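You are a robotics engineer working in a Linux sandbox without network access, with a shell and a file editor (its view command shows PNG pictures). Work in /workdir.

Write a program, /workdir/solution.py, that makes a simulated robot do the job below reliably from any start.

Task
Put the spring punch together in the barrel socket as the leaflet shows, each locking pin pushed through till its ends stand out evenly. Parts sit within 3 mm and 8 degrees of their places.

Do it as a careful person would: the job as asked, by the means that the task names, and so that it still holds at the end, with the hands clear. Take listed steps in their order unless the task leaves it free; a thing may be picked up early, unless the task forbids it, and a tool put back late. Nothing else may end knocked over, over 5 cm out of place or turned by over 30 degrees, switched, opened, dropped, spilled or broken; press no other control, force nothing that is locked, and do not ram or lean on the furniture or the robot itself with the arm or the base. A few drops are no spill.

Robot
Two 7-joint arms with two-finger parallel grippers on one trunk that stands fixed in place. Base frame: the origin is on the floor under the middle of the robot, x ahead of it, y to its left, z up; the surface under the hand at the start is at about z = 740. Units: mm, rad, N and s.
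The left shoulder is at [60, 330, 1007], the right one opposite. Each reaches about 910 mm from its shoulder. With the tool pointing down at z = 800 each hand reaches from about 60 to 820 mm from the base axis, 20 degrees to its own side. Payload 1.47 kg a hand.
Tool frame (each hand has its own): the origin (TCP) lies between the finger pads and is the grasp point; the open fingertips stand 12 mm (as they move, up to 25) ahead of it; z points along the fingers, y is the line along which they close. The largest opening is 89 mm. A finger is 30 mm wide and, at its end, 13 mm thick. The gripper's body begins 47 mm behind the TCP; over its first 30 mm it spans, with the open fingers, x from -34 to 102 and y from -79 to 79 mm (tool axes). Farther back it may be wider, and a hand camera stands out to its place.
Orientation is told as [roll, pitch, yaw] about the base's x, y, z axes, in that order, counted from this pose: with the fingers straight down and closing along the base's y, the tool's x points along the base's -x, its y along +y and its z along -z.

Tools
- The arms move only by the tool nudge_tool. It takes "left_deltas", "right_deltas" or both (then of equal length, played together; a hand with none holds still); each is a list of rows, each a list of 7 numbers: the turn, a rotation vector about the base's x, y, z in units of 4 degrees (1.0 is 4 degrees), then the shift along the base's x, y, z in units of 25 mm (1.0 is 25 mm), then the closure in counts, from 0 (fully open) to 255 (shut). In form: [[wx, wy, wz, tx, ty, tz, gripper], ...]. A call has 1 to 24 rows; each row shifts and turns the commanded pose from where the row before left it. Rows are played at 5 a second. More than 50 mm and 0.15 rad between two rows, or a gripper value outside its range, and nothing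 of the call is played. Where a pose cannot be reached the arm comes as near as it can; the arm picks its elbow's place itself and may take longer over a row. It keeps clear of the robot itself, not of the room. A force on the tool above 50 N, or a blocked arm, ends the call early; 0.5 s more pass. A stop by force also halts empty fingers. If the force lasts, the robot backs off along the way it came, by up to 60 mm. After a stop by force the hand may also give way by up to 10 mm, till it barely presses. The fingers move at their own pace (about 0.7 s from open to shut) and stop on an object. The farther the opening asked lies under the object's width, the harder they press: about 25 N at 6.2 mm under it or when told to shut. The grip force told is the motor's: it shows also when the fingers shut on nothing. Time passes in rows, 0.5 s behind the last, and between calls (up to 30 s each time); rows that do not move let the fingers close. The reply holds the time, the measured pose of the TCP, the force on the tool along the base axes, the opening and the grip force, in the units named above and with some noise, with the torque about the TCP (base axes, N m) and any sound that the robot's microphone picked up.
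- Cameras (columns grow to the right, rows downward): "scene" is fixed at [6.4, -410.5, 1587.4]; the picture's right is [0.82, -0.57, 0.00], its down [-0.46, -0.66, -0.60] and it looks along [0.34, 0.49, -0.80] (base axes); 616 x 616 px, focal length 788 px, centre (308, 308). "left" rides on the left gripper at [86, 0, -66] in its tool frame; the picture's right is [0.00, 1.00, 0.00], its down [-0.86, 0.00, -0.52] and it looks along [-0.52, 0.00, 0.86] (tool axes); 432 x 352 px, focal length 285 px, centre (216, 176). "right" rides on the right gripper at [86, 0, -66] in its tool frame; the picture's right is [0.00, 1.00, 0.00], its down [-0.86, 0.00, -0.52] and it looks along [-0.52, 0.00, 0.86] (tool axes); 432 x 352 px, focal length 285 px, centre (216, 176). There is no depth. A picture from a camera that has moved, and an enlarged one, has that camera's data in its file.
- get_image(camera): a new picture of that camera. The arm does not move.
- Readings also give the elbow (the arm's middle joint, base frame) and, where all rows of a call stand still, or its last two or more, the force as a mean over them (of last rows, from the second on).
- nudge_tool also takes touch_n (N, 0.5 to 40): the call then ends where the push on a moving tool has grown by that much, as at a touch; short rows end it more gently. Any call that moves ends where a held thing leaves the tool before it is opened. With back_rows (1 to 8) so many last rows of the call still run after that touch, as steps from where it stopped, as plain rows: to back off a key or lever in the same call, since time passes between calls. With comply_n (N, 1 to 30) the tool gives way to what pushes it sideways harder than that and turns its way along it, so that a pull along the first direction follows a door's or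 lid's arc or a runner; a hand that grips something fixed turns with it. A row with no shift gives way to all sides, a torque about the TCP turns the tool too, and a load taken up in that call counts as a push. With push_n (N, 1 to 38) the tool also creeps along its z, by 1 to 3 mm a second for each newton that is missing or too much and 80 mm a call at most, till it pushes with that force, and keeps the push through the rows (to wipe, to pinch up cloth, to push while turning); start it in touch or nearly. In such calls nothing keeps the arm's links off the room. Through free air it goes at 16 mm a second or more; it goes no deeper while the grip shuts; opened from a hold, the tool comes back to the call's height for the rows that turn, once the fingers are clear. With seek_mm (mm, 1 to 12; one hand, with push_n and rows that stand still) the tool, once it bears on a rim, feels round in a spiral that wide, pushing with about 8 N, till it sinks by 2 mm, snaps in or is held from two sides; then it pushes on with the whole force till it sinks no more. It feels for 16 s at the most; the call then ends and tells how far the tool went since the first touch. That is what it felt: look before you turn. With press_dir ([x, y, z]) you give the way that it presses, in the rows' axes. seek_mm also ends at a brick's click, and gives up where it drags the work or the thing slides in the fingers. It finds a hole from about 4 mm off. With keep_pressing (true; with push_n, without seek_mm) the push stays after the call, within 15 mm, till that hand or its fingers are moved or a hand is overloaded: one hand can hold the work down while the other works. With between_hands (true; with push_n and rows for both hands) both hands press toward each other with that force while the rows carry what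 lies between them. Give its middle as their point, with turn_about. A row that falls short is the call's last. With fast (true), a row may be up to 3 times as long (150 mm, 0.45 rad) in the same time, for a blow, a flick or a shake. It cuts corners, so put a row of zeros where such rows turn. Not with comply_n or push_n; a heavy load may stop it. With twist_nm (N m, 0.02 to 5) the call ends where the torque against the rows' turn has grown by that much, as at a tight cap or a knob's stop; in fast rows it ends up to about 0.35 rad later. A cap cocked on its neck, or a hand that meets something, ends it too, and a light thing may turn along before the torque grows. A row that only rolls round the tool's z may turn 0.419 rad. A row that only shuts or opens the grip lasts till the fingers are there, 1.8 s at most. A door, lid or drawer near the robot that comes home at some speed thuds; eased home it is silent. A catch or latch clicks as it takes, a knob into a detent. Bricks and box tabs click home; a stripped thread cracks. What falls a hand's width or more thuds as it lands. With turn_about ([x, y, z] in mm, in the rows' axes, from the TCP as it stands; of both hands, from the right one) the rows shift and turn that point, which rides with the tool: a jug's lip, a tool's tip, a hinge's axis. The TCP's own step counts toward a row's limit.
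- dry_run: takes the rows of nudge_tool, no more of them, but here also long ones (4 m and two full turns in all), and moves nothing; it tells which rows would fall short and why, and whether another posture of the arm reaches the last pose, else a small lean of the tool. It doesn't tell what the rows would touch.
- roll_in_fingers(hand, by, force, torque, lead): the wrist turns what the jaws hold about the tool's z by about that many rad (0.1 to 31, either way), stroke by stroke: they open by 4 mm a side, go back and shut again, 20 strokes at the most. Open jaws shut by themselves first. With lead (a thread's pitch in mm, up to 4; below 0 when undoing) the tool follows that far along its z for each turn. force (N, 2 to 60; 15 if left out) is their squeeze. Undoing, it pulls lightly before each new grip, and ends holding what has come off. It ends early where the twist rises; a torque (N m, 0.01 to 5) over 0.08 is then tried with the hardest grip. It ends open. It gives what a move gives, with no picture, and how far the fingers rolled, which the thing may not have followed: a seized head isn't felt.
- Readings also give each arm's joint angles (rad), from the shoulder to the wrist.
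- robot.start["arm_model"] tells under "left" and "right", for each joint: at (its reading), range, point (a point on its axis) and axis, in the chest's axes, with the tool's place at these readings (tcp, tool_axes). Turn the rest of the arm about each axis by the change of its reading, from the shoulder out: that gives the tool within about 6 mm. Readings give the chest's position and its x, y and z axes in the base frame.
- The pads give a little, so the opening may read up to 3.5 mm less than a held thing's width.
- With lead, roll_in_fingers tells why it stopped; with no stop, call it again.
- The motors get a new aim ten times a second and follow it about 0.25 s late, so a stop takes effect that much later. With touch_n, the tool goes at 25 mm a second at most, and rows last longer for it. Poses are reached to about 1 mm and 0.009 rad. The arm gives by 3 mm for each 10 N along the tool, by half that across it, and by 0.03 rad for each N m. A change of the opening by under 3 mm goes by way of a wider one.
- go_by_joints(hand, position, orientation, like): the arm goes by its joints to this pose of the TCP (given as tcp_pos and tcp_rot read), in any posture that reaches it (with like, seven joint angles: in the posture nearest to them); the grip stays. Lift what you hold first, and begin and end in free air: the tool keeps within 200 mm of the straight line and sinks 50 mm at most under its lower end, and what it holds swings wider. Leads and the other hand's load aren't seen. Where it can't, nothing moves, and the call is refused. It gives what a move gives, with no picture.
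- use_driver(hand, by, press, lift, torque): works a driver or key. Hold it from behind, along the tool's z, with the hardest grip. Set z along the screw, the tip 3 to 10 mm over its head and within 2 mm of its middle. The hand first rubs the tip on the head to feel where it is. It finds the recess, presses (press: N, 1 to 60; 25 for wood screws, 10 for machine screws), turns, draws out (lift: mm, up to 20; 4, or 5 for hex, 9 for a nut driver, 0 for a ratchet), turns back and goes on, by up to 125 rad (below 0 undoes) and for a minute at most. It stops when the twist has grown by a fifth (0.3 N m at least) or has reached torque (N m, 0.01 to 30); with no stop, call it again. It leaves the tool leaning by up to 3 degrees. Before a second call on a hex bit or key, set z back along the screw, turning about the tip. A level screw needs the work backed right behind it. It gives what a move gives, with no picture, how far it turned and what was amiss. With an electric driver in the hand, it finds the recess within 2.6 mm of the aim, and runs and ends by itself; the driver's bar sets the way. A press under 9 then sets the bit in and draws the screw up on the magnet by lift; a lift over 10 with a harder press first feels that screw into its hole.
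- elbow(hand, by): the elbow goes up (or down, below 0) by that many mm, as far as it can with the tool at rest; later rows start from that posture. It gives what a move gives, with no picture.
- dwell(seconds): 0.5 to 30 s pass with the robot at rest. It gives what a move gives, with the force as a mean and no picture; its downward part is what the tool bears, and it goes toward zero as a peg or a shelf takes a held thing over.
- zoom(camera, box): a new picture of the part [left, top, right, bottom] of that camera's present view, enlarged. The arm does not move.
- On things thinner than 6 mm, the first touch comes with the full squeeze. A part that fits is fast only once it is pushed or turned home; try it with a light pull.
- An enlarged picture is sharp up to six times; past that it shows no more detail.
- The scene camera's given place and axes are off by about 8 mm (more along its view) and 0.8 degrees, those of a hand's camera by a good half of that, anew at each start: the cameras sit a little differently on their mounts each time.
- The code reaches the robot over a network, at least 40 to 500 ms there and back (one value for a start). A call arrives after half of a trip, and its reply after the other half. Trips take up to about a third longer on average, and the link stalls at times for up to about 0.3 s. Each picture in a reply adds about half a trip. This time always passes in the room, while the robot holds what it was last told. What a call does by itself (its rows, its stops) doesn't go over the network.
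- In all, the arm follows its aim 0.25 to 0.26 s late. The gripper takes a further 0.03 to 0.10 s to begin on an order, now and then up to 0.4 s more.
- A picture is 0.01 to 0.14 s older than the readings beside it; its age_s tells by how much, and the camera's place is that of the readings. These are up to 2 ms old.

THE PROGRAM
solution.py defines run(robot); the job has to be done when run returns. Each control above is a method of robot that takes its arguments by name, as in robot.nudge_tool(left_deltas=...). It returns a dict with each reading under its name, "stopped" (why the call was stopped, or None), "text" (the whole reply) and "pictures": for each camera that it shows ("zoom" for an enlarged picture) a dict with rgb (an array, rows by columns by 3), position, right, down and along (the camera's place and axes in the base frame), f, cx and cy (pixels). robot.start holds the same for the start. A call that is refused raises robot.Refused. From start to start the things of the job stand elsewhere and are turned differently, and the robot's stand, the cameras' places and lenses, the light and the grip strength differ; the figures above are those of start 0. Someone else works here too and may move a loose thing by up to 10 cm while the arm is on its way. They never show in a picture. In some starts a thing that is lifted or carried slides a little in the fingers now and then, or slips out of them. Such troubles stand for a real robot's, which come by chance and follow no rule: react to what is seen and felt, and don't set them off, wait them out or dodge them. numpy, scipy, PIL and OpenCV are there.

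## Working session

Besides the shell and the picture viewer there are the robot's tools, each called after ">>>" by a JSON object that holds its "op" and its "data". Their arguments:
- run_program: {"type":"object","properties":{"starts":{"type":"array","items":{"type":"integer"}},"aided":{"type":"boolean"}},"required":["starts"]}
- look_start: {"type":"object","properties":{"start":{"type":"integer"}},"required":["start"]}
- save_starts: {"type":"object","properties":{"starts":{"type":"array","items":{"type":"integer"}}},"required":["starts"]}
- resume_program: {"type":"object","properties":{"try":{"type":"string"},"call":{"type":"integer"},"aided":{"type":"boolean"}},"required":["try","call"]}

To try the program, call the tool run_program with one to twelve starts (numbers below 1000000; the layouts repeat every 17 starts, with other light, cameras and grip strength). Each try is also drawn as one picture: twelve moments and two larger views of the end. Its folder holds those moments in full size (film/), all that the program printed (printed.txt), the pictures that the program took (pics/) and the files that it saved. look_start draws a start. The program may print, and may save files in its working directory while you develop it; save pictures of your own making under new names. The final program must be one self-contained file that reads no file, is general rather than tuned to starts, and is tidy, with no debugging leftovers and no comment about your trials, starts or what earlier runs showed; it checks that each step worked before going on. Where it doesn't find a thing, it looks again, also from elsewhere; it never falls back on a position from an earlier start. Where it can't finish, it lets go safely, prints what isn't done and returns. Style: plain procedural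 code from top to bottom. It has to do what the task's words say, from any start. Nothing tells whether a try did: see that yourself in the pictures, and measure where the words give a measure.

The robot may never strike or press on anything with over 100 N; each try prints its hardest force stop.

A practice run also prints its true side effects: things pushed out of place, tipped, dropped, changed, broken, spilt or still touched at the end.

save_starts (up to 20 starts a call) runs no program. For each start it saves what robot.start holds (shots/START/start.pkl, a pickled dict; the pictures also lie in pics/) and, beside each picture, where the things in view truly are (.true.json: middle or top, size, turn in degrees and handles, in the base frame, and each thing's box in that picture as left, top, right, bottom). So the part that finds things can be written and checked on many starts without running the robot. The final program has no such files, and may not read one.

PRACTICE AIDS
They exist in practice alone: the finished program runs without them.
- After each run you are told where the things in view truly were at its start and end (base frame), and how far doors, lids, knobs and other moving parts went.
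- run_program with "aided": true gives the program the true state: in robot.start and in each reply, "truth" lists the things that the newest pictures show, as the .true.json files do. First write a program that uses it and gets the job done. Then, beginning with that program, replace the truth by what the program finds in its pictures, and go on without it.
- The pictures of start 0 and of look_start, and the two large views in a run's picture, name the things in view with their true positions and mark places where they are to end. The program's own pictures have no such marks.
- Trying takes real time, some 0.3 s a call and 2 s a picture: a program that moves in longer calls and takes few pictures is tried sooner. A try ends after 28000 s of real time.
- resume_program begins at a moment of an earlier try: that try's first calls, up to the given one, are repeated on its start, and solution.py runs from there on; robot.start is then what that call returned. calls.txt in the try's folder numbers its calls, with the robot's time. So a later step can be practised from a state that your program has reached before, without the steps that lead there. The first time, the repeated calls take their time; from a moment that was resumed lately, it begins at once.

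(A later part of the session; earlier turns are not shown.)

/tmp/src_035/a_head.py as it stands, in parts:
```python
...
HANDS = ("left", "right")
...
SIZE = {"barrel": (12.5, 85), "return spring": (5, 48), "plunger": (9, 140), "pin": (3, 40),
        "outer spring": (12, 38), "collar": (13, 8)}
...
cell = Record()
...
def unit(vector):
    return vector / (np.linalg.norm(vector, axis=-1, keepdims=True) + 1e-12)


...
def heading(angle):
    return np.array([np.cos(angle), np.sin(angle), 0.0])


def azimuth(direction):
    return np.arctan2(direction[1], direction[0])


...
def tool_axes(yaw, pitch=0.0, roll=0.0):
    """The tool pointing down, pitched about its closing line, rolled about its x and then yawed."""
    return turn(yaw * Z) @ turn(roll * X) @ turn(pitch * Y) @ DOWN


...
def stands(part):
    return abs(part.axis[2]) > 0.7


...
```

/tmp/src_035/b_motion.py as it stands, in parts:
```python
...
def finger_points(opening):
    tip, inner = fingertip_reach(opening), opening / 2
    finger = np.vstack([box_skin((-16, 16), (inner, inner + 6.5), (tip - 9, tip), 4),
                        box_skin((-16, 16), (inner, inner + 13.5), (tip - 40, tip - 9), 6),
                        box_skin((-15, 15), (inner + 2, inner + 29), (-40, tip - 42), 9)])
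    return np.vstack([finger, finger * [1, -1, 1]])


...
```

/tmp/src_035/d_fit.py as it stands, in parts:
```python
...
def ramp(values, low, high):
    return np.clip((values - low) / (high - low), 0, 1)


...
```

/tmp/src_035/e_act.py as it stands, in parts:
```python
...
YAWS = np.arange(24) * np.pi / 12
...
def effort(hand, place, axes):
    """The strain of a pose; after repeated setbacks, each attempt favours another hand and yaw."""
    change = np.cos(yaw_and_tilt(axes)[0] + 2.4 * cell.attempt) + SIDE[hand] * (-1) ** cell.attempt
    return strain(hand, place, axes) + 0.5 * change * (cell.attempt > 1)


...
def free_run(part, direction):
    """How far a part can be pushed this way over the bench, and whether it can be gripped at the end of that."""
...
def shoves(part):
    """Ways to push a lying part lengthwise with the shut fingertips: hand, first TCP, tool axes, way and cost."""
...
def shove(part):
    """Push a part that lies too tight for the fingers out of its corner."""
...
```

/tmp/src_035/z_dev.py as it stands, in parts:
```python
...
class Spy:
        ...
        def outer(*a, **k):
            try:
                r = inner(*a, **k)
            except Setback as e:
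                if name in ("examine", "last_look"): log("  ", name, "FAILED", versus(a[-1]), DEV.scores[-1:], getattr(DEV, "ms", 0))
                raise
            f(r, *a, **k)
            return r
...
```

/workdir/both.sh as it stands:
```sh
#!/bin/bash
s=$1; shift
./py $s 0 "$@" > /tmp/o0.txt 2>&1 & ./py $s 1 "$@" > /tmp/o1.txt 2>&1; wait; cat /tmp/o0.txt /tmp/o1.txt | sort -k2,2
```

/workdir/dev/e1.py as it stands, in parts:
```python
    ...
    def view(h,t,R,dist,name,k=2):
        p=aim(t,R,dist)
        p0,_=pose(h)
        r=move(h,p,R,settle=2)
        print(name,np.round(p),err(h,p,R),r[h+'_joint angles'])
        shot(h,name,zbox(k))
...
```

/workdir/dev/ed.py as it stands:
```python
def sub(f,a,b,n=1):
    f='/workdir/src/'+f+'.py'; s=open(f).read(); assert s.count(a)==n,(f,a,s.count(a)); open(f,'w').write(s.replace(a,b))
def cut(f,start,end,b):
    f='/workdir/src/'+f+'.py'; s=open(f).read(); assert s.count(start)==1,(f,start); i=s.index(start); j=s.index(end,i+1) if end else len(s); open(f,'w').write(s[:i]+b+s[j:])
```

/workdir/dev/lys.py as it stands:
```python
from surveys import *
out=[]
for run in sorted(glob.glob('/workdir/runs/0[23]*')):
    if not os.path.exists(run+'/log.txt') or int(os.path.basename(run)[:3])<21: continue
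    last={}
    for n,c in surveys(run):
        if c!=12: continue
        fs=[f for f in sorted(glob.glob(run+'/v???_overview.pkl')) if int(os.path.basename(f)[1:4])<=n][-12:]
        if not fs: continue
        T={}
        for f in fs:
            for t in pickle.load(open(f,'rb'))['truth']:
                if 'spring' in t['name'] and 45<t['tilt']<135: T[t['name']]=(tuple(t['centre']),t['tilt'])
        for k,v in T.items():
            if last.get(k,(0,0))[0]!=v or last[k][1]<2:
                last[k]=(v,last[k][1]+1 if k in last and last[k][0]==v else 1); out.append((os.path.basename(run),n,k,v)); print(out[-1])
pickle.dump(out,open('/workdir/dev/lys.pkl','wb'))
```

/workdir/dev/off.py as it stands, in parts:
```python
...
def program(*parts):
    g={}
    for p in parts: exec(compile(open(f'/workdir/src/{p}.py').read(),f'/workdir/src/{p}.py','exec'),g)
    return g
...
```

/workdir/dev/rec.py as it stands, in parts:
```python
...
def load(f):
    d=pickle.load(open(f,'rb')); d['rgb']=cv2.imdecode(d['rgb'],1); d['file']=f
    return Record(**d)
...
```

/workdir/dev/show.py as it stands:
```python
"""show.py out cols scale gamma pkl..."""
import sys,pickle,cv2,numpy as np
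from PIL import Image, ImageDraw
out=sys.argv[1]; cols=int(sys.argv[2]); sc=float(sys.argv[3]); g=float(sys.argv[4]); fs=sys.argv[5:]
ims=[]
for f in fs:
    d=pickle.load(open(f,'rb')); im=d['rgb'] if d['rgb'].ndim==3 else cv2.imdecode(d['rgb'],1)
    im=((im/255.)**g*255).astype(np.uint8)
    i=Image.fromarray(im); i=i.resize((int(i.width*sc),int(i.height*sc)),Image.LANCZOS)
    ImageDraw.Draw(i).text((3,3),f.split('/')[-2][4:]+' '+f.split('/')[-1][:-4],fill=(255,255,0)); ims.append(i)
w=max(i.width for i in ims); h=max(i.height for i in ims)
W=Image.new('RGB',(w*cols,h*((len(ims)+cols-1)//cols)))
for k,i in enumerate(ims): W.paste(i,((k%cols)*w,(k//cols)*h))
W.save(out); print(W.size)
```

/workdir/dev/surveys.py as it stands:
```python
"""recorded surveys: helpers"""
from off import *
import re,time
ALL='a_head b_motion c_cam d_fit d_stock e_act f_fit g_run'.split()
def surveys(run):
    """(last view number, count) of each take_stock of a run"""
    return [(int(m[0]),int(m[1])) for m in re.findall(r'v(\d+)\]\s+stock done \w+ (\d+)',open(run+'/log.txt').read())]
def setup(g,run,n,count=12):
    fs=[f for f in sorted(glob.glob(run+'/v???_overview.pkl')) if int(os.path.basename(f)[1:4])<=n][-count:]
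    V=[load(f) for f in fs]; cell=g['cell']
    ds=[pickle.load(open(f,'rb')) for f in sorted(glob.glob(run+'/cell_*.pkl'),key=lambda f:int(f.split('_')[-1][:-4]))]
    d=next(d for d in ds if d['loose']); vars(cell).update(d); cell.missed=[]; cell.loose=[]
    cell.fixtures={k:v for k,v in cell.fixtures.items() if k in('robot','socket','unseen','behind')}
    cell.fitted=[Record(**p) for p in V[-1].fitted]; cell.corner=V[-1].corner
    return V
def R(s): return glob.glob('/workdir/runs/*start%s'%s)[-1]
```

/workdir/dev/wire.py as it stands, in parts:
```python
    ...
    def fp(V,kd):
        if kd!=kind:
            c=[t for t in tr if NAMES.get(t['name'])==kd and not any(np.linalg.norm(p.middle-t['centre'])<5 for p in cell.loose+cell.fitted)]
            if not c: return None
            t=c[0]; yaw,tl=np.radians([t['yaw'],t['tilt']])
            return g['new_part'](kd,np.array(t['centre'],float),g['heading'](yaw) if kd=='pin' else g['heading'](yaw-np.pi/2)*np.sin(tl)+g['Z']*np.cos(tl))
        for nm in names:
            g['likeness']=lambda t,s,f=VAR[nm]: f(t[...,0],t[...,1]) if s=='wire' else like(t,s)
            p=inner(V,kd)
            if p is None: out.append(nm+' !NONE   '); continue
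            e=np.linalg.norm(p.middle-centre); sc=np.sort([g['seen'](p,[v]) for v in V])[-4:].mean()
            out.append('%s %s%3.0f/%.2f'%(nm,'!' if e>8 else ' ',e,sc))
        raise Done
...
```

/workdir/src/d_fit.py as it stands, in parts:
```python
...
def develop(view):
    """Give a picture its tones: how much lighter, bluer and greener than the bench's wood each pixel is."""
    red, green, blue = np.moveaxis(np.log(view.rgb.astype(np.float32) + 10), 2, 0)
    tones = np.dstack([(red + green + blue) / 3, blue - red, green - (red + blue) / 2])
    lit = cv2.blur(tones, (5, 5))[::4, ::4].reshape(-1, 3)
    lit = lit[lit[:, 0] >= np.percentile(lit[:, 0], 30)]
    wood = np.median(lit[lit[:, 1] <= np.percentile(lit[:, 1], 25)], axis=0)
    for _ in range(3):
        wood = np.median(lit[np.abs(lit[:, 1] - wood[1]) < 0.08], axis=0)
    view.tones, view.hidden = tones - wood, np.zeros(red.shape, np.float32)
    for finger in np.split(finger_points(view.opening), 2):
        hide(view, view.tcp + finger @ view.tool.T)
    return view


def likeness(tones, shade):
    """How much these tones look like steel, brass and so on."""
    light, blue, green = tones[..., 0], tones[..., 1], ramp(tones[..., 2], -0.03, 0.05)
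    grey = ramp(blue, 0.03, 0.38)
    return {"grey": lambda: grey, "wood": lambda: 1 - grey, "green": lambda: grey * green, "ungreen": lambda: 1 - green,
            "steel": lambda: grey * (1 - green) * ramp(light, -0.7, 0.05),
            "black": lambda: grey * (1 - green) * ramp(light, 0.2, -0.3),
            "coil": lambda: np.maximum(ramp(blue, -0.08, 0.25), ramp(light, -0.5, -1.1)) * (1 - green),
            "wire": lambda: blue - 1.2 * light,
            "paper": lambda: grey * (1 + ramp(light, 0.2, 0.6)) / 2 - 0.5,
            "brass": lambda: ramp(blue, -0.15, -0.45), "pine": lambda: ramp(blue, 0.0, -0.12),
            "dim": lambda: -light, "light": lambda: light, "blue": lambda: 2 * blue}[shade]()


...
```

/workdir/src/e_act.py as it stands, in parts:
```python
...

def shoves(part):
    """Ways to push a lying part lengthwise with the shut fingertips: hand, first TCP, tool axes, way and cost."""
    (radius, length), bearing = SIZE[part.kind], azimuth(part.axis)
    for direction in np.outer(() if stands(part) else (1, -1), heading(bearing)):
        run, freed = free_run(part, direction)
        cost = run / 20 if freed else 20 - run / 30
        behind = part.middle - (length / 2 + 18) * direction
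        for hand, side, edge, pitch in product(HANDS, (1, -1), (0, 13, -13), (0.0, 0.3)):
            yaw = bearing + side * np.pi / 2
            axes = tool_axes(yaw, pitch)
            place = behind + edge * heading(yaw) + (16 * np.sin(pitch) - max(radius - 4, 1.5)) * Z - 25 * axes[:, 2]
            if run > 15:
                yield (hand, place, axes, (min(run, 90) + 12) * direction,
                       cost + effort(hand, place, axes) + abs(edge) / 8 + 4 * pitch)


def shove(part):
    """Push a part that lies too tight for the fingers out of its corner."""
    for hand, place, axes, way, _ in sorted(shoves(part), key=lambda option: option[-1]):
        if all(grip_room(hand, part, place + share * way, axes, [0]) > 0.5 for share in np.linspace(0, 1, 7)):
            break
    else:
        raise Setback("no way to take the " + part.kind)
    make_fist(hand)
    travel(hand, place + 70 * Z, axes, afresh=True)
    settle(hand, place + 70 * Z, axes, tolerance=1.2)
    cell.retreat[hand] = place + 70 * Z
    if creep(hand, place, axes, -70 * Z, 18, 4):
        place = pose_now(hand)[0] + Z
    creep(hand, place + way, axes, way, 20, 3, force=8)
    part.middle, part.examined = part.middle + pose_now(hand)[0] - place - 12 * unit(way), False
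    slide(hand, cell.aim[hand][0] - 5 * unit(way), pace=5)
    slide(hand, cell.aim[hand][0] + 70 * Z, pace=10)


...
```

```bash
cd /workdir; ./py - <<'E'
from ed import *
sub('d_fit','''    """Give a picture its tones: how much lighter, bluer and greener than the bench's wood each pixel is."""
    red, green, blue = np.moveaxis(np.log(view.rgb.astype(np.float32) + 10), 2, 0)
    tones = np.dstack([(red + green + blue) / 3, blue - red, green - (red + blue) / 2])
''','''    """Give a picture its tones: how much lighter, bluer, greener and more ribbed than the bench each pixel is."""
    red, green, blue = np.moveaxis(np.log(view.rgb.astype(np.float32) + 10), 2, 0)
    light, patch = (red + green + blue) / 3, np.ones((int(view.focal / 140) * 2 + 1,) * 2)
    ribs = cv2.morphologyEx(light, cv2.MORPH_CLOSE, patch) - cv2.morphologyEx(light, cv2.MORPH_OPEN, patch)
    tones = np.dstack([light, blue - red, green - (red + blue) / 2, ribs])
''')
sub('d_fit','[::4, ::4].reshape(-1, 3)','[::4, ::4].reshape(-1, 4)')
sub('d_fit','"wire": lambda: blue - 1.2 * light,','"wire": lambda: ramp(tones[..., 3], 0.05, 0.65),')
s=open('/workdir/dev/wire.py').read()
i=s.index('VAR='); j=s.index('\n',i)
s=s[:i]+"""R_=lambda v,a,b:np.clip((v-a)/(b-a),0,1)
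VAR={'A':lambda t:t[...,1]-1.2*t[...,0],'B':lambda t:R_(t[...,3],.05,.65),'C':lambda t:R_(t[...,3],.05,.65)+.5*(t[...,1]-1.2*t[...,0]),'D':lambda t:1.5*t[...,3],'E':lambda t:R_(t[...,3],.03,.45)}"""+s[j:]
s=s.replace("f(t[...,0],t[...,1])","f(t)")
open('/workdir/dev/wire.py','w').write(s)
E
./py dev/lys.py | wc -l; (T=3000 ./both.sh dev/wire.py ABC spring > /tmp/wire1.txt 2>&1 &) ; sleep 500; cat /tmp/o0.txt /tmp/o1.txt
```

```text
79
ret start170:57  A    3/0.30 | B    2/0.47 | C    1/0.68 (324.0, 160.0, 754.0)
out start173:82  A    2/0.20 | B    2/0.38 | C    2/0.49 (196.0, -199.0, 752.0)
ret start174:55  A !129/0.13 | B    6/0.15 | C    1/0.17 (390.0, 105.0, 745.0)
ret start177:80  A    2/0.37 | B    2/0.45 | C    2/0.62 (303.0, 126.0, 745.0)
ret start179:57  A    1/0.35 | B    2/0.34 | C    2/0.48 (363.0, 47.0, 761.0)
ret start189:66  A    1/0.18 | B    1/0.34 | C    1/0.42 (421.0, 117.0, 761.0)
out start190:135 A    1/0.23 | B    1/0.14 | C    1/0.23 (382.0, -157.0, 752.0)
ret start192:65  A    1/0.30 | B    1/0.32 | C !  9/0.29 (389.0, 105.0, 754.0)
ret start202:60  A    3/0.44 | B    3/0.47 | C    3/0.69 (396.0, 89.0, 761.0)
ret start189:94   (433.0, 69.0, 753.0)
ret start221:107 A    2/0.29 | B !  9/0.33 | C    3/0.39 (395.0, 155.0, 761.0)
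out start222:110 A    1/0.23 | B    0/0.21 | C    0/0.32 (444.0, 15.0, 752.0)
ret start173:56  A    1/0.32 | B    2/0.39 | C    2/0.54 (375.0, 39.0, 761.0)
out start173:123 A    2/0.20 | B    2/0.43 | C    2/0.48 (196.0, -199.0, 752.0)
ret start175:81  A    2/0.41 | B    2/0.56 | C    2/0.76 (341.0, 109.0, 745.0)
ret start178:55  A !  8/0.26 | B !  8/0.32 | C ! 12/0.40 (390.0, 108.0, 761.0)
ret start180:55  A !  9/0.26 | B    1/0.30 | C    2/0.32 (392.0, 68.0, 761.0)
out start190:86  A    1/0.08 | B ! 73/0.09 | C    2/0.08 (382.0, -157.0, 752.0)
out start190:256 A    1/0.24 | B    1/0.17 | C    1/0.29 (375.0, -188.0, 752.0)
out start199:105 A    2/0.15 | B    2/0.35 | C    2/0.40 (216.0, 43.0, 752.0)
ret start189:15   (424.0, 61.0, 754.0)
ret start221:57  A    1/0.29 | B    7/0.39 | C    6/0.52 (393.0, 162.0, 761.0)
out start221:166 A    1/0.29 | B    0/0.35 | C    0/0.52 (408.0, -59.0, 752.0)
```

```bash
sleep 570; cat /tmp/o0.txt /tmp/o1.txt | grep -v "start1[789]\|start20"
```

```text
ret start221:107 A    2/0.29 | B !  9/0.33 | C    3/0.39 (395.0, 155.0, 761.0)
out start222:110 A    1/0.23 | B    0/0.21 | C    0/0.32 (444.0, 15.0, 752.0)
out start223:107 A    0/0.24 | B    0/0.34 | C    0/0.47 (431.0, -89.0, 752.0)
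ret start224:55  A    2/0.25 | B    1/0.29 | C    1/0.42 (405.0, 62.0, 761.0)
out start224:150 A    2/0.29 | B    3/0.45 | C    3/0.63 (454.0, 105.0, 752.0)
ret start226:86  A    1/0.25 | B    1/0.31 | C    1/0.42 (435.0, 95.0, 761.0)
ret start230:86  A    1/0.36 | B    1/0.56 | C    1/0.74 (253.0, -85.0, 745.0)
ret start235:72  A    4/0.27 | B    4/0.07 | C    4/0.20 (689.0, 193.0, 761.0)
out start236:169 A    0/0.30 | B    0/0.50 | C    0/0.63 (501.0, -158.0, 752.0)
out start236:217 A    1/0.27 | B    1/0.49 | C    1/0.64 (512.0, -301.0, 752.0)
ret start239:93  A    3/0.29 | B    3/0.46 | C    3/0.60 (276.0, 122.0, 761.0)
ret start240:123 A ! 11/0.12 | B    2/0.14 | C    2/0.16 (450.0, 99.0, 745.0)
out start242:104 A    3/0.15 | B    8/0.13 | C !  8/0.20 (496.0, 252.0, 752.0)
ret start221:57  A    1/0.29 | B    7/0.39 | C    6/0.52 (393.0, 162.0, 761.0)
out start221:166 A    1/0.29 | B    0/0.35 | C    0/0.52 (408.0, -59.0, 752.0)
ret start223:65  A    0/0.26 | B    0/0.17 | C    0/0.29 (382.0, -85.0, 745.0)
out start223:134 A    0/0.21 | B    1/0.25 | C    0/0.38 (431.0, -89.0, 752.0)
out start224:120 A    3/0.09 | B    2/0.10 | C    3/0.11 (482.0, -91.0, 752.0)
ret start225:77  A    1/0.32 | B    1/0.28 | C    3/0.25 (260.0, 144.0, 761.0)
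ret start227:65  A    1/0.27 | B    2/0.52 | C    2/0.64 (303.0, 108.0, 745.0)
out start230:150 A    1/0.12 | B    1/0.14 | C    1/0.21 (398.0, -16.0, 752.0)
ret start236:73  A ! 11/0.18 | B    1/0.32 | C ! 11/0.25 (418.0, 83.0, 755.0)
out start236:199 A    1/0.36 | B    1/0.55 | C    1/0.69 (512.0, -301.0, 752.0)
ret start238:57  A    2/0.25 | B    2/0.34 | C    2/0.47 (390.0, 177.0, 761.0)
ret start240:106 A    0/0.26 | B    1/0.09 | C    1/0.19 (311.0, 119.0, 745.0)
```

```bash
cd /workdir; ./py - <<'E'
from ed import *
cut('e_act','        for hand, side, edge, pitch in product(HANDS, (1, -1), (0, 13, -13), (0.0, 0.3)):','def shove(part):','''        for hand, side, edge, pitch in product(HANDS, (1, -1), (0, 13, -13), (0.0, 0.3, -0.5, 0.8)):
            yaw, rise = bearing + side * np.pi / 2, 16 * abs(np.sin(pitch))
            axes = tool_axes(yaw, pitch)
            place = behind + edge * heading(yaw) + (rise - max(radius - 4, 1.5)) * Z - 25 * axes[:, 2]
            if run > 15 and rise + edge * np.tan(pitch) < radius:
                yield (hand, place, axes, (min(run, 90) + 12) * direction,
                       cost + effort(hand, place, axes) + abs(edge) / 8 + 4 * abs(pitch))


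''')
E
./py dev/tight.py 034_start253:411:"return spring" 034_start249:439:"return spring" 034_start249:501:"return spring"; ls runs/034_start247/cell*;  grep -v "calibrate\|NOTE" runs/034_start249/log.txt | grep -i "return spring\|SETBACK\|touch" | cut -c1-190 | grep -v "in place\|== do" | head -24
```

```text
## 034_start253:411:return spring [364.6   -0.78 745.  ] [-1.    0.02  0.  ]
   fit None
   move None
   no shove
   26.5s
## 034_start249:439:return spring [358.7   24.22 745.  ] [-0.34  0.94  0.  ]
   fit None
   move None
   no shove
   32.8s
## 034_start249:501:return spring [358.5   25.11 745.  ] [-0.34  0.94  0.  ]
   fit None
   move None
   no shove
   35.4s
runs/034_start247/cell_000.pkl
runs/034_start247/cell_005.pkl
runs/034_start247/cell_098.pkl
runs/034_start247/cell_133.pkl
runs/034_start247/cell_136.pkl
runs/034_start247/cell_254.pkl
runs/034_start247/cell_288.pkl
runs/034_start247/cell_291.pkl
runs/034_start247/cell_358.pkl
runs/034_start247/cell_361.pkl
runs/034_start247/cell_435.pkl
runs/034_start247/cell_439.pkl
runs/034_start247/cell_495.pkl
runs/034_start247/cell_498.pkl
runs/034_start247/cell_553.pkl
runs/034_start247/cell_556.pkl
runs/034_start247/cell_612.pkl
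runs/034_start247/cell_615.pkl
runs/034_start247/cell_670.pkl
runs/034_start247/cell_673.pkl
runs/034_start247/cell_728.pkl
runs/034_start247/cell_731.pkl
runs/034_start247/cell_786.pkl
runs/034_start247/cell_789.pkl
runs/034_start247/cell_844.pkl
[45 t67 v12]    stock return spring at [403.3  69.2 768. ] err [-0.7 -3.8  0. ] tilt 0/0 0.46
[98 t191 v28]    stock return spring at [405.7  74.2 768. ] err [1.7 1.2 0. ] tilt 0/0 0.61
[166 t336 v46]    stock return spring at [405.8  74.1 768. ] err [1.8 1.1 0. ] tilt 0/0 0.54
[203 t434 v52] SETBACK dropped on purpose: barrel | play < travel < go_before < fit_upright < do_step
[259 t527 v67]    stock return spring at [404.9  74.1 768. ] err [0.9 1.1 0. ] tilt 0/0 0.47
[317 t652 v74]     touch short by [ 0.3  0.1 -3.3] [1.3, 0.9, -2.9] [ 316.6 -110.   793.8]
[342 t705 v81]    examine return spring at [404.1  74.1 768. ] err [0.1 1.1 0. ] tilt 0/0 0.59
[351 t721 v82]    last look left return spring at [404.   73.2 768. ] err [0.  0.2 0. ] tilt 0/0 0.63
[360 t737 v82]    picked left return spring [-5.7  0.  33.1] [ 30.    0.  -48.8] yaw 90 w 9.6
[361 t740 v82]    DROP return spring [349.7 -42.6 882.7]
[362 t742 v82] SETBACK dropped on purpose: return spring | play < travel < go_before < fit_upright < do_step
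[412 t822 v95]    stock return spring at [360.8  26.2 745. ] err [1.8 1.2 0. ] tilt 90/90 yaw err 178.9 0.29
[421 t868 v98]    examine return spring at [358.3  24.7 745. ] err [-0.7 -0.3  0. ] tilt 90/90 yaw err -178.4 0.34
[421 t868 v98]    examine return spring at [358.3  24.7 745. ] err [-0.7 -0.3  0. ] tilt 90/90 yaw err -178.4 0.34
[431 t892 v99]    last look left return spring at [358.7  24.2 745. ] err [-0.3 -0.8  0. ] tilt 90/90 yaw err 179.8 0.5
[439 t908 v99]     touch short by [ 0.1  0.9 -4.9] [-0.1, -0.7, -0.1] None
[439 t908 v99] SETBACK the fingers came down on something at the return spring | pick_up < move_aside < take < fit_upright < do_step
[490 t992 v112]    stock return spring at [360.5  25.6 745. ] err [1.5 0.6 0. ] tilt 90/90 yaw err -176.5 0.34
[501 t1053 v115]    examine return spring at [358.5  25.1 745. ] err [-0.5  0.1  0. ] tilt 90/90 yaw err 180.0 0.34
[501 t1053 v115] SETBACK no way to take the return spring | shove < move_aside < take < fit_upright < do_step
[550 t1169 v128]    stock return spring at [360.2  26.3 745. ] err [1.2 1.3 0. ] tilt 90/90 yaw err 178.5 0.32
[559 t1220 v131]    examine return spring at [359.2  24.5 745. ] err [ 0.2 -0.5  0. ] tilt 90/90 yaw err 179.7 0.38
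[559 t1220 v131] SETBACK no way to take the return spring | shove < move_aside < take < fit_upright < do_step
[608 t1330 v144]    stock return spring at [360.7  26.  745. ] err [1.7 1.  0. ] tilt 90/90 yaw err -175.2 0.29
```

```bash
cd /workdir; r=runs/034_start253; q=runs/034_start249; ./py dev/show.py pics/a.png 3 1.1 0.8 $r/v084* $r/v085* $r/v086* $q/v096* $q/v097* $q/v098*; cat > dev/tight3.py <<'E'
from surveys import *
for spec in sys.argv[1:]:
    run,n,kind=spec.split(':'); run=glob.glob('/workdir/runs/'+run)[-1]
    g=program(*ALL); cell=g['cell']
    vars(cell).update(pickle.load(open(f'{run}/cell_{int(n):03d}.pkl','rb'))); cell.inland=np.full(g['PLAN_SIZE'],100.); cell.attempt=1
    cell.reading={h+'_joint angles':g['posture_for'](h,g['parking_place'](h),g['tool_axes'](g['SIDE'][h]*1.6)) for h in g['HANDS']}
    part=[p for p in cell.loose if p.kind==kind][0]
    print(spec,part.middle,part.axis,[(p.kind,p.middle) for p in cell.loose],[(s.middle,s.axes[:,0]) for s in cell.fixtures['stand']], cell.socket)
    print('gap',g['gap'](g['part_points'](part)+3*g['Z'],g['obstacles']([part])),[g['free_run'](part,s*part.axis) for s in (1,-1)])
    for hand,place,axes,way,c in sorted(g['shoves'](part),key=lambda o:o[-1])[:40]:
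        print('  ',hand,place,axes[:,2],way,'%.1f'%c,np.array([g['room_at'](hand,place+s*way,axes,g['obstacles']()) for s in np.linspace(0,1,4)]).round(1),np.array([g['grip_room'](hand,part,place+s*way,axes,[0]) for s in np.linspace(0,1,4)]).round(1))
E
./py dev/tight3.py 034_start253:411:"return spring" 034_start249:501:"return spring"
```

```text
(1425, 774)
034_start253:411:return spring [364.6   -0.78 745.  ] [-1.    0.02  0.  ] [('plunger', array([366.84,  34.66, 816.  ])), ('collar', array([462.06,   0.37, 744.  ])), ('outer spring', array([ 472.34, -112.1 ,  759.  ])), ('pin', array([ 423.01, -128.97,  743.  ])), ('pin', array([515.61, 100.98, 743.  ])), ('return spring', array([364.6 ,  -0.78, 745.  ]))] [(array([377.81,  95.81, 748.  ]), array([-0.13, -0.99,  0.  ])), (array([369.87,  36.33, 765.  ]), array([-0.13, -0.99,  0.  ]))] [ 317.   -110.28  740.  ]
gap 1.8250288261036047 [(30, True), (30, True)]
   right [322.6    0.08 768.5 ] [ 0.  0. -1.] [41.99 -0.86 -0.  ] 1.5 [-7.5 -4.5 -7.2 -5.5] [-10.5  -7.5 -10.2  -8.5]
   right [406.59  -1.63 768.5 ] [ 0.  0. -1.] [-41.99   0.86   0.  ] 1.7 [-5.8 -6.2 -6.5 -5.5] [-8.8 -9.2 -9.5 -8.5]
   left [322.6    0.08 768.5 ] [ 0.  0. -1.] [41.99 -0.86 -0.  ] 2.0 [-7.5 -4.5 -7.2 -5.4] [-10.5  -7.5 -10.2  -8.4]
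   left [406.59  -1.63 768.5 ] [ 0.  0. -1.] [-41.99   0.86   0.  ] 2.1 [-5.8 -6.2 -6.5 -5.4] [-8.8 -9.2 -9.5 -8.4]
   left [406.59  -1.63 768.5 ] [ 0.  0. -1.] [-41.99   0.86   0.  ] 2.2 [-5.8 -6.2 -6.5 -5.5] [-8.8 -9.2 -9.5 -8.5]
   left [322.6    0.08 768.5 ] [ 0.  0. -1.] [41.99 -0.86 -0.  ] 2.5 [-7.5 -4.5 -7.2 -5.5] [-10.5  -7.5 -10.2  -8.5]
   right [406.44  -9.02 772.11] [ 0.01  0.3  -0.96] [-41.99   0.86   0.  ] 2.7 [17.5  3.5 -7.5 -5.8] [ -5.4  -8.3 -10.5  -8.8]
   right [406.59  -1.63 768.5 ] [ 0.  0. -1.] [-41.99   0.86   0.  ] 2.7 [-5.8 -6.2 -6.5 -5.4] [-8.8 -9.2 -9.5 -8.4]
   right [322.45  -7.3  772.11] [ 0.01  0.3  -0.96] [41.99 -0.86 -0.  ] 2.7 [-1.   6.5 -7.5 -5.8] [ -4.   -3.1 -10.5  -8.8]
   right [322.6    0.08 768.5 ] [ 0.  0. -1.] [41.99 -0.86 -0.  ] 3.0 [-7.5 -4.5 -7.2 -5.4] [-10.5  -7.5 -10.2  -8.4]
   right [322.34 -12.91 768.5 ] [ 0.  0. -1.] [41.99 -0.86 -0.  ] 3.1 [-0.5  0.5 -0.5 -3.3] [-3.5 -2.5 -3.5 -6.3]
   right [322.87  13.08 768.5 ] [ 0.  0. -1.] [41.99 -0.86 -0.  ] 3.2 [-7.2 -5.2 -6.9 -5.2] [-10.2 -14.  -19.3 -20.8]
   left [406.74   5.75 772.11] [-0.01 -0.3  -0.96] [-41.99   0.86   0.  ] 3.2 [-8.5 -6.8 -7.  -7.5] [-11.5 -15.2 -15.2 -14.6]
   left [322.76   7.47 772.11] [-0.01 -0.3  -0.96] [41.99 -0.86 -0.  ] 3.2 [-7.4 -8.5 -7.4 -7.5] [-10.4 -13.  -14.5 -14.6]
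   right [406.32 -14.63 768.5 ] [ 0.  0. -1.] [-41.99   0.86   0.  ] 3.2 [-0.1 -0.2 -0.3 -3.3] [-3.1 -3.2 -3.3 -6.3]
   right [406.85  11.36 768.5 ] [ 0.  0. -1.] [-41.99   0.86   0.  ] 3.3 [-5.6 -6.  -6.3 -5.2] [ -8.6 -21.  -20.9 -20.8]
   left [322.87  13.08 768.5 ] [ 0.  0. -1.] [41.99 -0.86 -0.  ] 3.6 [-7.2 -5.2 -6.9 -5.2] [-10.2 -14.  -19.3 -20.8]
   left [322.34 -12.91 768.5 ] [ 0.  0. -1.] [41.99 -0.86 -0.  ] 3.6 [-4.5 -4.5 -6.4 -7.3] [ -7.5  -7.5  -9.4 -10.3]
   left [406.85  11.36 768.5 ] [ 0.  0. -1.] [-41.99   0.86   0.  ] 3.7 [-5.6 -6.  -6.3 -5.2] [ -8.6 -21.  -20.9 -20.8]
   left [406.85  11.36 768.5 ] [ 0.  0. -1.] [-41.99   0.86   0.  ] 3.8 [-5.6 -6.  -6.3 -5.2] [ -8.6 -21.  -20.9 -20.8]
   left [406.32 -14.63 768.5 ] [ 0.  0. -1.] [-41.99   0.86   0.  ] 3.8 [-0.1 -0.5 -5.4 -7.3] [ -3.1  -3.5  -8.4 -10.3]
   left [406.32 -14.63 768.5 ] [ 0.  0. -1.] [-41.99   0.86   0.  ] 3.9 [-0.1 -0.2 -0.3 -3.3] [-3.1 -3.2 -3.3 -6.3]
   left [322.87  13.08 768.5 ] [ 0.  0. -1.] [41.99 -0.86 -0.  ] 4.0 [-7.2 -5.2 -6.9 -5.2] [-10.2 -14.  -19.3 -20.8]
   left [406.44  -9.02 772.11] [ 0.01  0.3  -0.96] [-41.99   0.86   0.  ] 4.1 [17.5  3.5 -7.5 -5.8] [ -5.4  -8.3 -10.5  -8.8]
   left [322.34 -12.91 768.5 ] [ 0.  0. -1.] [41.99 -0.86 -0.  ] 4.2 [-0.5  0.5 -0.5 -3.3] [-3.5 -2.5 -3.5 -6.3]
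   left [322.45  -7.3  772.11] [ 0.01  0.3  -0.96] [41.99 -0.86 -0.  ] 4.2 [10.1  6.5 -7.5 -5.8] [  0.3  -3.1 -10.5  -8.8]
   right [406.32 -14.63 768.5 ] [ 0.  0. -1.] [-41.99   0.86   0.  ] 4.3 [-0.1 -0.5 -5.4 -7.3] [ -3.1  -3.5  -8.4 -10.3]
   right [322.72   5.69 772.11] [ 0.01  0.3  -0.96] [41.99 -0.86 -0.  ] 4.3 [-1.   5.6  1.4 -4.9] [ -4.  -14.1 -16.7 -18.3]
   right [406.7    3.98 772.11] [ 0.01  0.3  -0.96] [-41.99   0.86   0.  ] 4.4 [ 5.6  6.  -1.2 -4.9] [ -6.8 -17.4 -19.1 -18.3]
   right [406.85  11.36 768.5 ] [ 0.  0. -1.] [-41.99   0.86   0.  ] 4.5 [-5.6 -6.  -6.3 -5.2] [ -8.6 -21.  -20.9 -20.8]
   right [322.34 -12.91 768.5 ] [ 0.  0. -1.] [41.99 -0.86 -0.  ] 4.6 [-4.5 -4.5 -6.4 -7.3] [ -7.5  -7.5  -9.4 -10.3]
   right [406.74   5.75 772.11] [-0.01 -0.3  -0.96] [-41.99   0.86   0.  ] 4.6 [-8.5 -6.8 -7.  -7.5] [-11.5 -15.2 -15.2 -14.6]
   right [322.76   7.47 772.11] [-0.01 -0.3  -0.96] [41.99 -0.86 -0.  ] 4.7 [-7.4 -8.5 -7.4 -7.5] [-10.4 -13.  -14.5 -14.6]
   right [322.87  13.08 768.5 ] [ 0.  0. -1.] [41.99 -0.86 -0.  ] 4.7 [-7.2 -5.2 -6.9 -5.2] [-10.2 -14.  -19.3 -20.8]
   left [322.49  -5.53 772.11] [-0.01 -0.3  -0.96] [41.99 -0.86 -0.  ] 4.8 [-8.  -8.5 -7.6 -7.5] [-11.  -11.5 -10.6 -10.5]
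   left [406.47  -7.25 772.11] [-0.01 -0.3  -0.96] [-41.99   0.86   0.  ] 4.8 [-8.5 -6.4 -6.8 -7.5] [-11.5  -9.4  -9.8 -10.5]
   right [322.58  -0.93 773.11] [-0.01 -0.48 -0.88] [41.99 -0.86 -0.  ] 5.5 [-7.9 -7.5 -7.5 -7.1] [-10.9 -10.5 -10.5 -10.1]
   left [406.7    3.98 772.11] [ 0.01  0.3  -0.96] [-41.99   0.86   0.  ] 5.6 [ 5.6  6.  -1.2 -4.9] [ -6.8 -17.4 -19.1 -18.3]
   left [406.57  -2.65 773.11] [-0.01 -0.48 -0.88] [-41.99   0.86   0.  ] 5.6 [-7.5 -6.5 -6.8 -7.1] [-10.5 -11.  -11.1 -10.1]
   left [322.72   5.69 772.11] [ 0.01  0.3  -0.96] [41.99 -0.86 -0.  ] 5.7 [ 6.1  5.6  1.4 -4.9] [ -1.7 -14.1 -16.7 -18.3]
034_start249:501:return spring [358.5   25.11 745.  ] [-0.34  0.94  0.  ] [('plunger', array([411.29,  16.56, 816.  ])), ('collar', array([295.77, 224.6 , 744.  ])), ('outer spring', array([284.05, 121.06, 759.  ])), ('pin', array([ 409.37, -124.73,  743.  ])), ('pin', array([ 369.85, -343.66,  743.  ])), ('return spring', array([358.5 ,  25.11, 745.  ]))] [(array([403.23,  76.56, 748.  ]), array([ 0.1, -1. ,  0. ])), (array([409.19,  16.86, 765.  ]), array([ 0.1, -1. ,  0. ]))] [ 316.89 -110.01  740.  ]
gap 6.863689226661833 [(30, True), (60, True)]
   left [372.84 -14.37 768.5 ] [ 0.  0. -1.] [-14.34  39.48   0.  ] 2.0 [-5.7 -5.7 -5.  -2. ] [-8.7 -8.7 -8.  -5. ]
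   right [372.84 -14.37 768.5 ] [ 0.  0. -1.] [-14.34  39.48   0.  ] 2.2 [-2.1 -4.9 -1.9 -2. ] [-7.4 -7.9 -4.9 -5. ]
   left [372.84 -14.37 768.5 ] [ 0.  0. -1.] [-14.34  39.48   0.  ] 2.2 [-2.1 -4.9 -1.9 -2. ] [-7.4 -7.9 -4.9 -5. ]
   right [372.84 -14.37 768.5 ] [ 0.  0. -1.] [-14.34  39.48   0.  ] 3.1 [-5.7 -5.7 -5.  -2. ] [-8.7 -8.7 -8.  -5. ]
   left [365.9  -16.89 772.11] [ 0.28  0.1  -0.96] [-14.34  39.48   0.  ] 3.3 [-7.1 -5.1 -7.1  3.1] [-10.1  -8.1 -10.1   0.1]
   right [365.9  -16.89 772.11] [ 0.28  0.1  -0.96] [-14.34  39.48   0.  ] 3.3 [-1. -1. -1. -1.] [-6.5 -5.5 -4.  -4. ]
   left [379.79 -11.85 772.11] [-0.28 -0.1  -0.96] [-14.34  39.48   0.  ] 3.3 [-6.4 -6.8 -6.7 -6.1] [-14.  -13.9 -12.7  -9.5]
   left [344.16  64.58 768.5 ] [ 0.  0. -1.] [ 24.58 -67.67  -0.  ] 3.4 [ 7.5 -2.3 -5.7 -4.3] [ 4.5 -5.3 -8.7 -7.4]
   left [344.16  64.58 768.5 ] [ 0.  0. -1.] [ 24.58 -67.67  -0.  ] 3.6 [ 7.5 -2.3 -1.2 -6.1] [ 4.5 -5.3 -4.2 -9.1]
   left [360.62 -18.81 768.5 ] [ 0.  0. -1.] [-14.34  39.48   0.  ] 3.6 [-6.3 -6.4 -5.5 -0.8] [-9.3 -9.4 -8.5 -3.8]
   left [385.06  -9.93 768.5 ] [ 0.  0. -1.] [-14.34  39.48   0.  ] 3.6 [-7.5 -6.4 -6.6 -7. ] [-17.5 -17.4 -17.3 -13.8]
   right [360.62 -18.81 768.5 ] [ 0.  0. -1.] [-14.34  39.48   0.  ] 3.8 [ 1.5 -5.2 -1.6  6.9] [-1.5 -8.2 -4.6  3.9]
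   left [360.62 -18.81 768.5 ] [ 0.  0. -1.] [-14.34  39.48   0.  ] 3.8 [ 1.5 -5.2 -1.6  6.9] [-1.5 -8.2 -4.6  3.9]
   right [344.16  64.58 768.5 ] [ 0.  0. -1.] [ 24.58 -67.67  -0.  ] 3.8 [ 7.5 -2.3 -1.2 -6.1] [ 4.5 -5.3 -4.2 -9.1]
   right [385.06  -9.93 768.5 ] [ 0.  0. -1.] [-14.34  39.48   0.  ] 3.8 [-7.5 -6.1 -6.6 -7. ] [-17.5 -17.4 -17.3 -13.8]
   left [385.06  -9.93 768.5 ] [ 0.  0. -1.] [-14.34  39.48   0.  ] 3.8 [-7.5 -6.1 -6.6 -7. ] [-17.5 -17.4 -17.3 -13.8]
   right [344.16  64.58 768.5 ] [ 0.  0. -1.] [ 24.58 -67.67  -0.  ] 4.3 [ 7.5 -2.3 -5.7 -4.3] [ 4.5 -5.3 -8.7 -7.4]
   left [351.1   67.1  772.11] [-0.28 -0.1  -0.96] [ 24.58 -67.67  -0.  ] 4.6 [-2.6 -6.7 -8.  -6.7] [ -5.6  -9.7 -11.  -13.8]
   right [360.62 -18.81 768.5 ] [ 0.  0. -1.] [-14.34  39.48   0.  ] 4.6 [-6.3 -6.4 -5.5 -0.8] [-9.3 -9.4 -8.5 -3.8]
   right [385.06  -9.93 768.5 ] [ 0.  0. -1.] [-14.34  39.48   0.  ] 4.8 [-7.5 -6.4 -6.6 -7. ] [-17.5 -17.4 -17.3 -13.8]
   right [379.79 -11.85 772.11] [-0.28 -0.1  -0.96] [-14.34  39.48   0.  ] 4.8 [-6.4 -6.8 -6.7 -6.1] [-14.  -13.9 -12.7  -9.5]
   left [337.22  62.06 772.11] [ 0.28  0.1  -0.96] [ 24.58 -67.67  -0.  ] 4.8 [26.5 21.1 -2.9 -6.1] [11.8  5.9 -5.9 -9.1]
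   right [337.22  62.06 772.11] [ 0.28  0.1  -0.96] [ 24.58 -67.67  -0.  ] 4.8 [26.5 -1.  -1.  -1. ] [11.8 -4.  -4.  -6. ]
   left [367.57 -16.29 772.11] [-0.28 -0.1  -0.96] [-14.34  39.48   0.  ] 4.9 [-7.4 -6.5 -6.5 -6.9] [-10.4  -9.5  -9.5  -9.9]
   right [378.12 -12.45 772.11] [ 0.28  0.1  -0.96] [-14.34  39.48   0.  ] 4.9 [-1. -1. -1. -1.] [-15.1 -16.7 -14.6 -11.2]
   left [378.12 -12.45 772.11] [ 0.28  0.1  -0.96] [-14.34  39.48   0.  ] 4.9 [-6.7 -6.1 -6.7  3.1] [-15.1 -16.7 -14.6 -11.2]
   left [356.38  69.02 768.5 ] [ 0.  0. -1.] [ 24.58 -67.67  -0.  ] 5.0 [ 6.1 -8.2 -6.3 -8.1] [ -1.7 -11.2 -15.3 -17.9]
   left [331.94  60.14 768.5 ] [ 0.  0. -1.] [ 24.58 -67.67  -0.  ] 5.0 [15.8 10.7 -6.3 -4.7] [12.8  7.7 -9.3 -7.7]
   left [356.38  69.02 768.5 ] [ 0.  0. -1.] [ 24.58 -67.67  -0.  ] 5.2 [ 6.1 -8.2 -5.  -8.1] [ -1.7 -11.2 -15.3 -17.9]
   left [331.94  60.14 768.5 ] [ 0.  0. -1.] [ 24.58 -67.67  -0.  ] 5.2 [15.8 10.7  3.  -6.5] [12.8  7.7 -0.  -9.5]
   right [331.94  60.14 768.5 ] [ 0.  0. -1.] [ 24.58 -67.67  -0.  ] 5.4 [15.8 10.7  3.  -6.5] [12.8  7.7 -0.  -9.5]
   right [356.38  69.02 768.5 ] [ 0.  0. -1.] [ 24.58 -67.67  -0.  ] 5.5 [ 6.1 -8.2 -5.  -8.1] [ -1.7 -11.2 -15.3 -17.9]
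   left [373.8  -14.02 773.11] [ 0.45  0.16 -0.88] [-14.34  39.48   0.  ] 5.5 [ 9.5 21.7 23.8 24.6] [-13.4 -15.9 -13.3  -9.8]
   right [331.94  60.14 768.5 ] [ 0.  0. -1.] [ 24.58 -67.67  -0.  ] 5.8 [15.8 10.7 -6.3 -4.7] [12.8  7.7 -9.3 -7.7]
   right [356.38  69.02 768.5 ] [ 0.  0. -1.] [ 24.58 -67.67  -0.  ] 6.0 [ 6.1 -8.2 -6.3 -8.1] [ -1.7 -11.2 -15.3 -17.9]
   left [371.89 -14.72 773.11] [-0.45 -0.16 -0.88] [-14.34  39.48   0.  ] 6.1 [-7.3 -7.  -6.9 -6.9] [-10.3 -10.   -9.9  -9.9]
   right [351.1   67.1  772.11] [-0.28 -0.1  -0.96] [ 24.58 -67.67  -0.  ] 6.1 [-2.6 -6.7 -8.  -6.7] [ -5.6  -9.7 -11.  -13.8]
   left [338.89  62.67 772.11] [-0.28 -0.1  -0.96] [ 24.58 -67.67  -0.  ] 6.2 [ 6.1 -8.1 -6.4 -7.9] [  3.1 -11.1  -9.4 -10.9]
   right [373.8  -14.02 773.11] [ 0.45  0.16 -0.88] [-14.34  39.48   0.  ] 6.3 [-1. -1. -1. -1.] [-13.4 -15.9 -13.3  -9.8]
   right [367.57 -16.29 772.11] [-0.28 -0.1  -0.96] [-14.34  39.48   0.  ] 6.3 [-7.4 -6.5 -6.5 -6.9] [-10.4  -9.5  -9.5  -9.9]
```

View /workdir/pics/a.png

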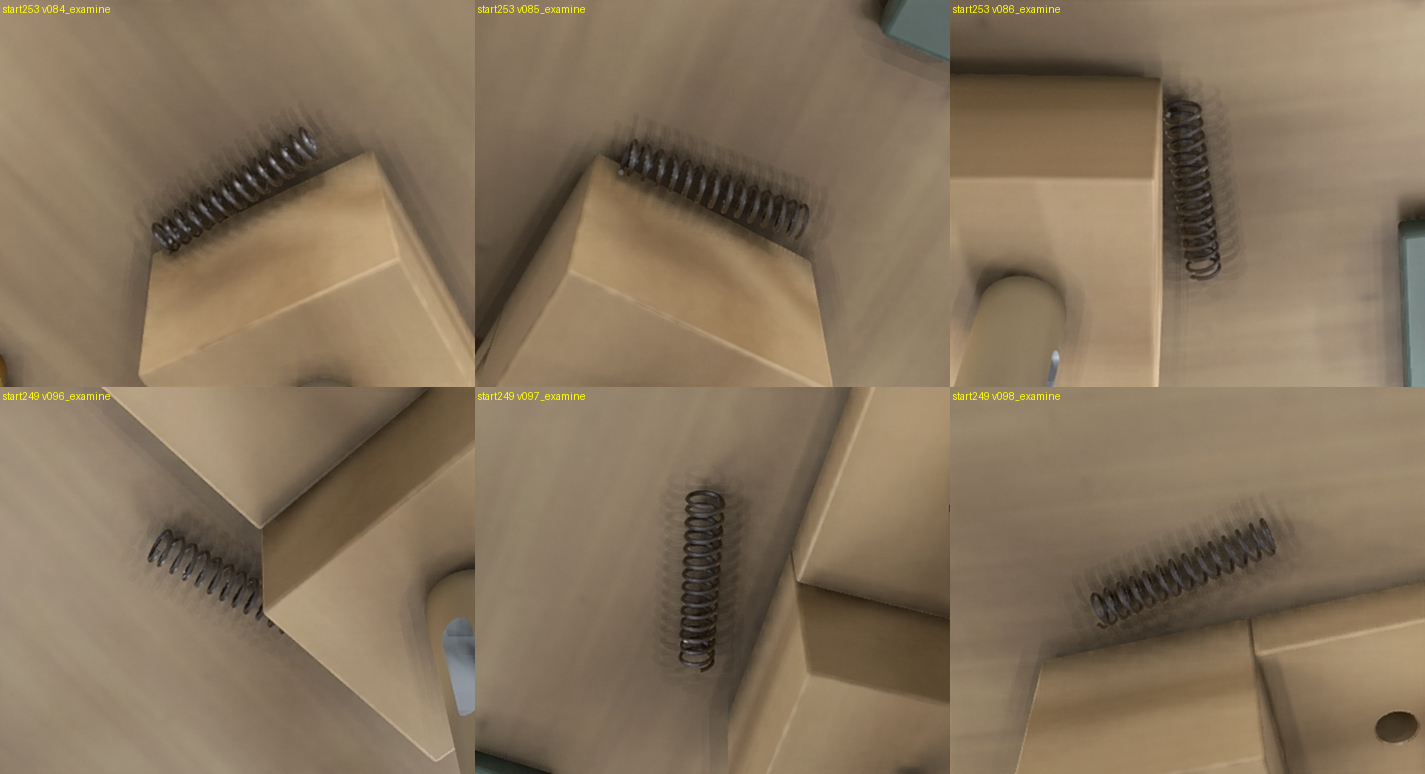

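```bash
cd /workdir; ./py - <<'E'
from ed import *
cut('e_act','def shoves(part):','def shove(part):','''def shoves(part):
    """Ways to push a lying part lengthwise with the shut fingertips: hand, first TCP, tool axes, way and cost."""
    radius, length = SIZE[part.kind]
    for axis in np.outer(() if stands(part) else (1, -1), part.axis):
        direction, end = heading(azimuth(axis)), part.middle - length / 2 * axis - max(radius - 3.5, 1.5) * Z
        run, freed = free_run(part, direction)
        for skew, pitch, roll in product(YAWS[::2], (0, 0.15, -0.15, 0.45, -0.45, 0.8), (0, 0.45, -0.45)):
            axes = tool_axes(azimuth(axis) + skew, pitch, roll)
            fist = finger_points(0) @ axes.T
            tip = fist[fist[:, 2] < fist[:, 2].min() + 1].mean(axis=0)
            place = end - tip - (8 + ((fist - tip) @ direction)[fist[:, 2] < tip[2] + 2 * radius].max()) * direction
            cost = (run / 20 if freed else 20 - run / 30) + 3 * abs(np.cos(skew)) + 4 * np.hypot(pitch, roll)
            for hand in HANDS if run > 15 else ():
                yield hand, place, axes, (min(run, 90) + 10) * direction, cost + effort(hand, place, axes)


''')
sub('e_act','place - 12 * unit(way), False','place - 9 * unit(way), False')
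E
./py dev/tight.py 034_start253:411:"return spring" 034_start249:439:"return spring" 034_start249:501:"return spring" 034_start247:495:"return spring" 034_start247:358:"return spring";  cat /tmp/wire1.txt | grep "start24\|start25"
```

```text
## 034_start253:411:return spring [364.6   -0.78 745.  ] [-1.    0.02  0.  ]
   fit None
   move None
   no shove
   100.6s
## 034_start249:439:return spring [358.7   24.22 745.  ] [-0.34  0.94  0.  ]
   fit None
   move None
   no shove
   92.2s
## 034_start249:501:return spring [358.5   25.11 745.  ] [-0.34  0.94  0.  ]
   fit None
   move None
   no shove
   76.3s
## 034_start247:495:return spring [353.49 -71.3  749.1 ] [-0.86  0.41  0.3 ]
   fit None
   move None
   no shove
   43.6s
## 034_start247:358:return spring [354.41 -72.15 752.39] [-0.83  0.42  0.38]
   fit None
   move None
   shove right [402.25 -93.67 766.45] [-0.43 -0.02 -0.9 ] [-35.71  18.03   0.  ] room 2.9
   54.6s
ret start240:106 A    0/0.26 | B    1/0.09 | C    1/0.19 (311.0, 119.0, 745.0)
ret start240:123 A ! 11/0.12 | B    2/0.14 | C    2/0.16 (450.0, 99.0, 745.0)
ret start241:156 A    3/0.22 | B    3/0.25 | C    3/0.35 (483.0, 18.0, 745.0)
out start242:104 A    3/0.15 | B    8/0.13 | C !  8/0.20 (496.0, 252.0, 752.0)
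out start243:176 A    1/0.26 | B    0/0.31 | C    0/0.44 (350.0, 7.0, 752.0)
ret start243:85  A    2/0.19 | B ! 19/0.20 | C    2/0.20 (442.0, 50.0, 761.0)
out start245:125 A    0/0.37 | B    1/0.45 | C    1/0.65 (256.0, -117.0, 752.0)
ret start247:77  A    3/0.14 | B    2/0.29 | C    1/0.32 (354.0, -72.0, 751.0)
ret start249:95  A    2/0.27 | B    1/0.37 | C    1/0.50 (359.0, 25.0, 745.0)
out start250:127 A    1/0.28 | B    1/0.46 | C    1/0.59 (276.0, 111.0, 752.0)
out start253:247 A    1/0.20 | B    1/0.20 | C    1/0.31 (401.0, -18.0, 752.0)
ret start253:83  A    1/0.32 | B    1/0.29 | C    1/0.42 (365.0, -1.0, 745.0)
```

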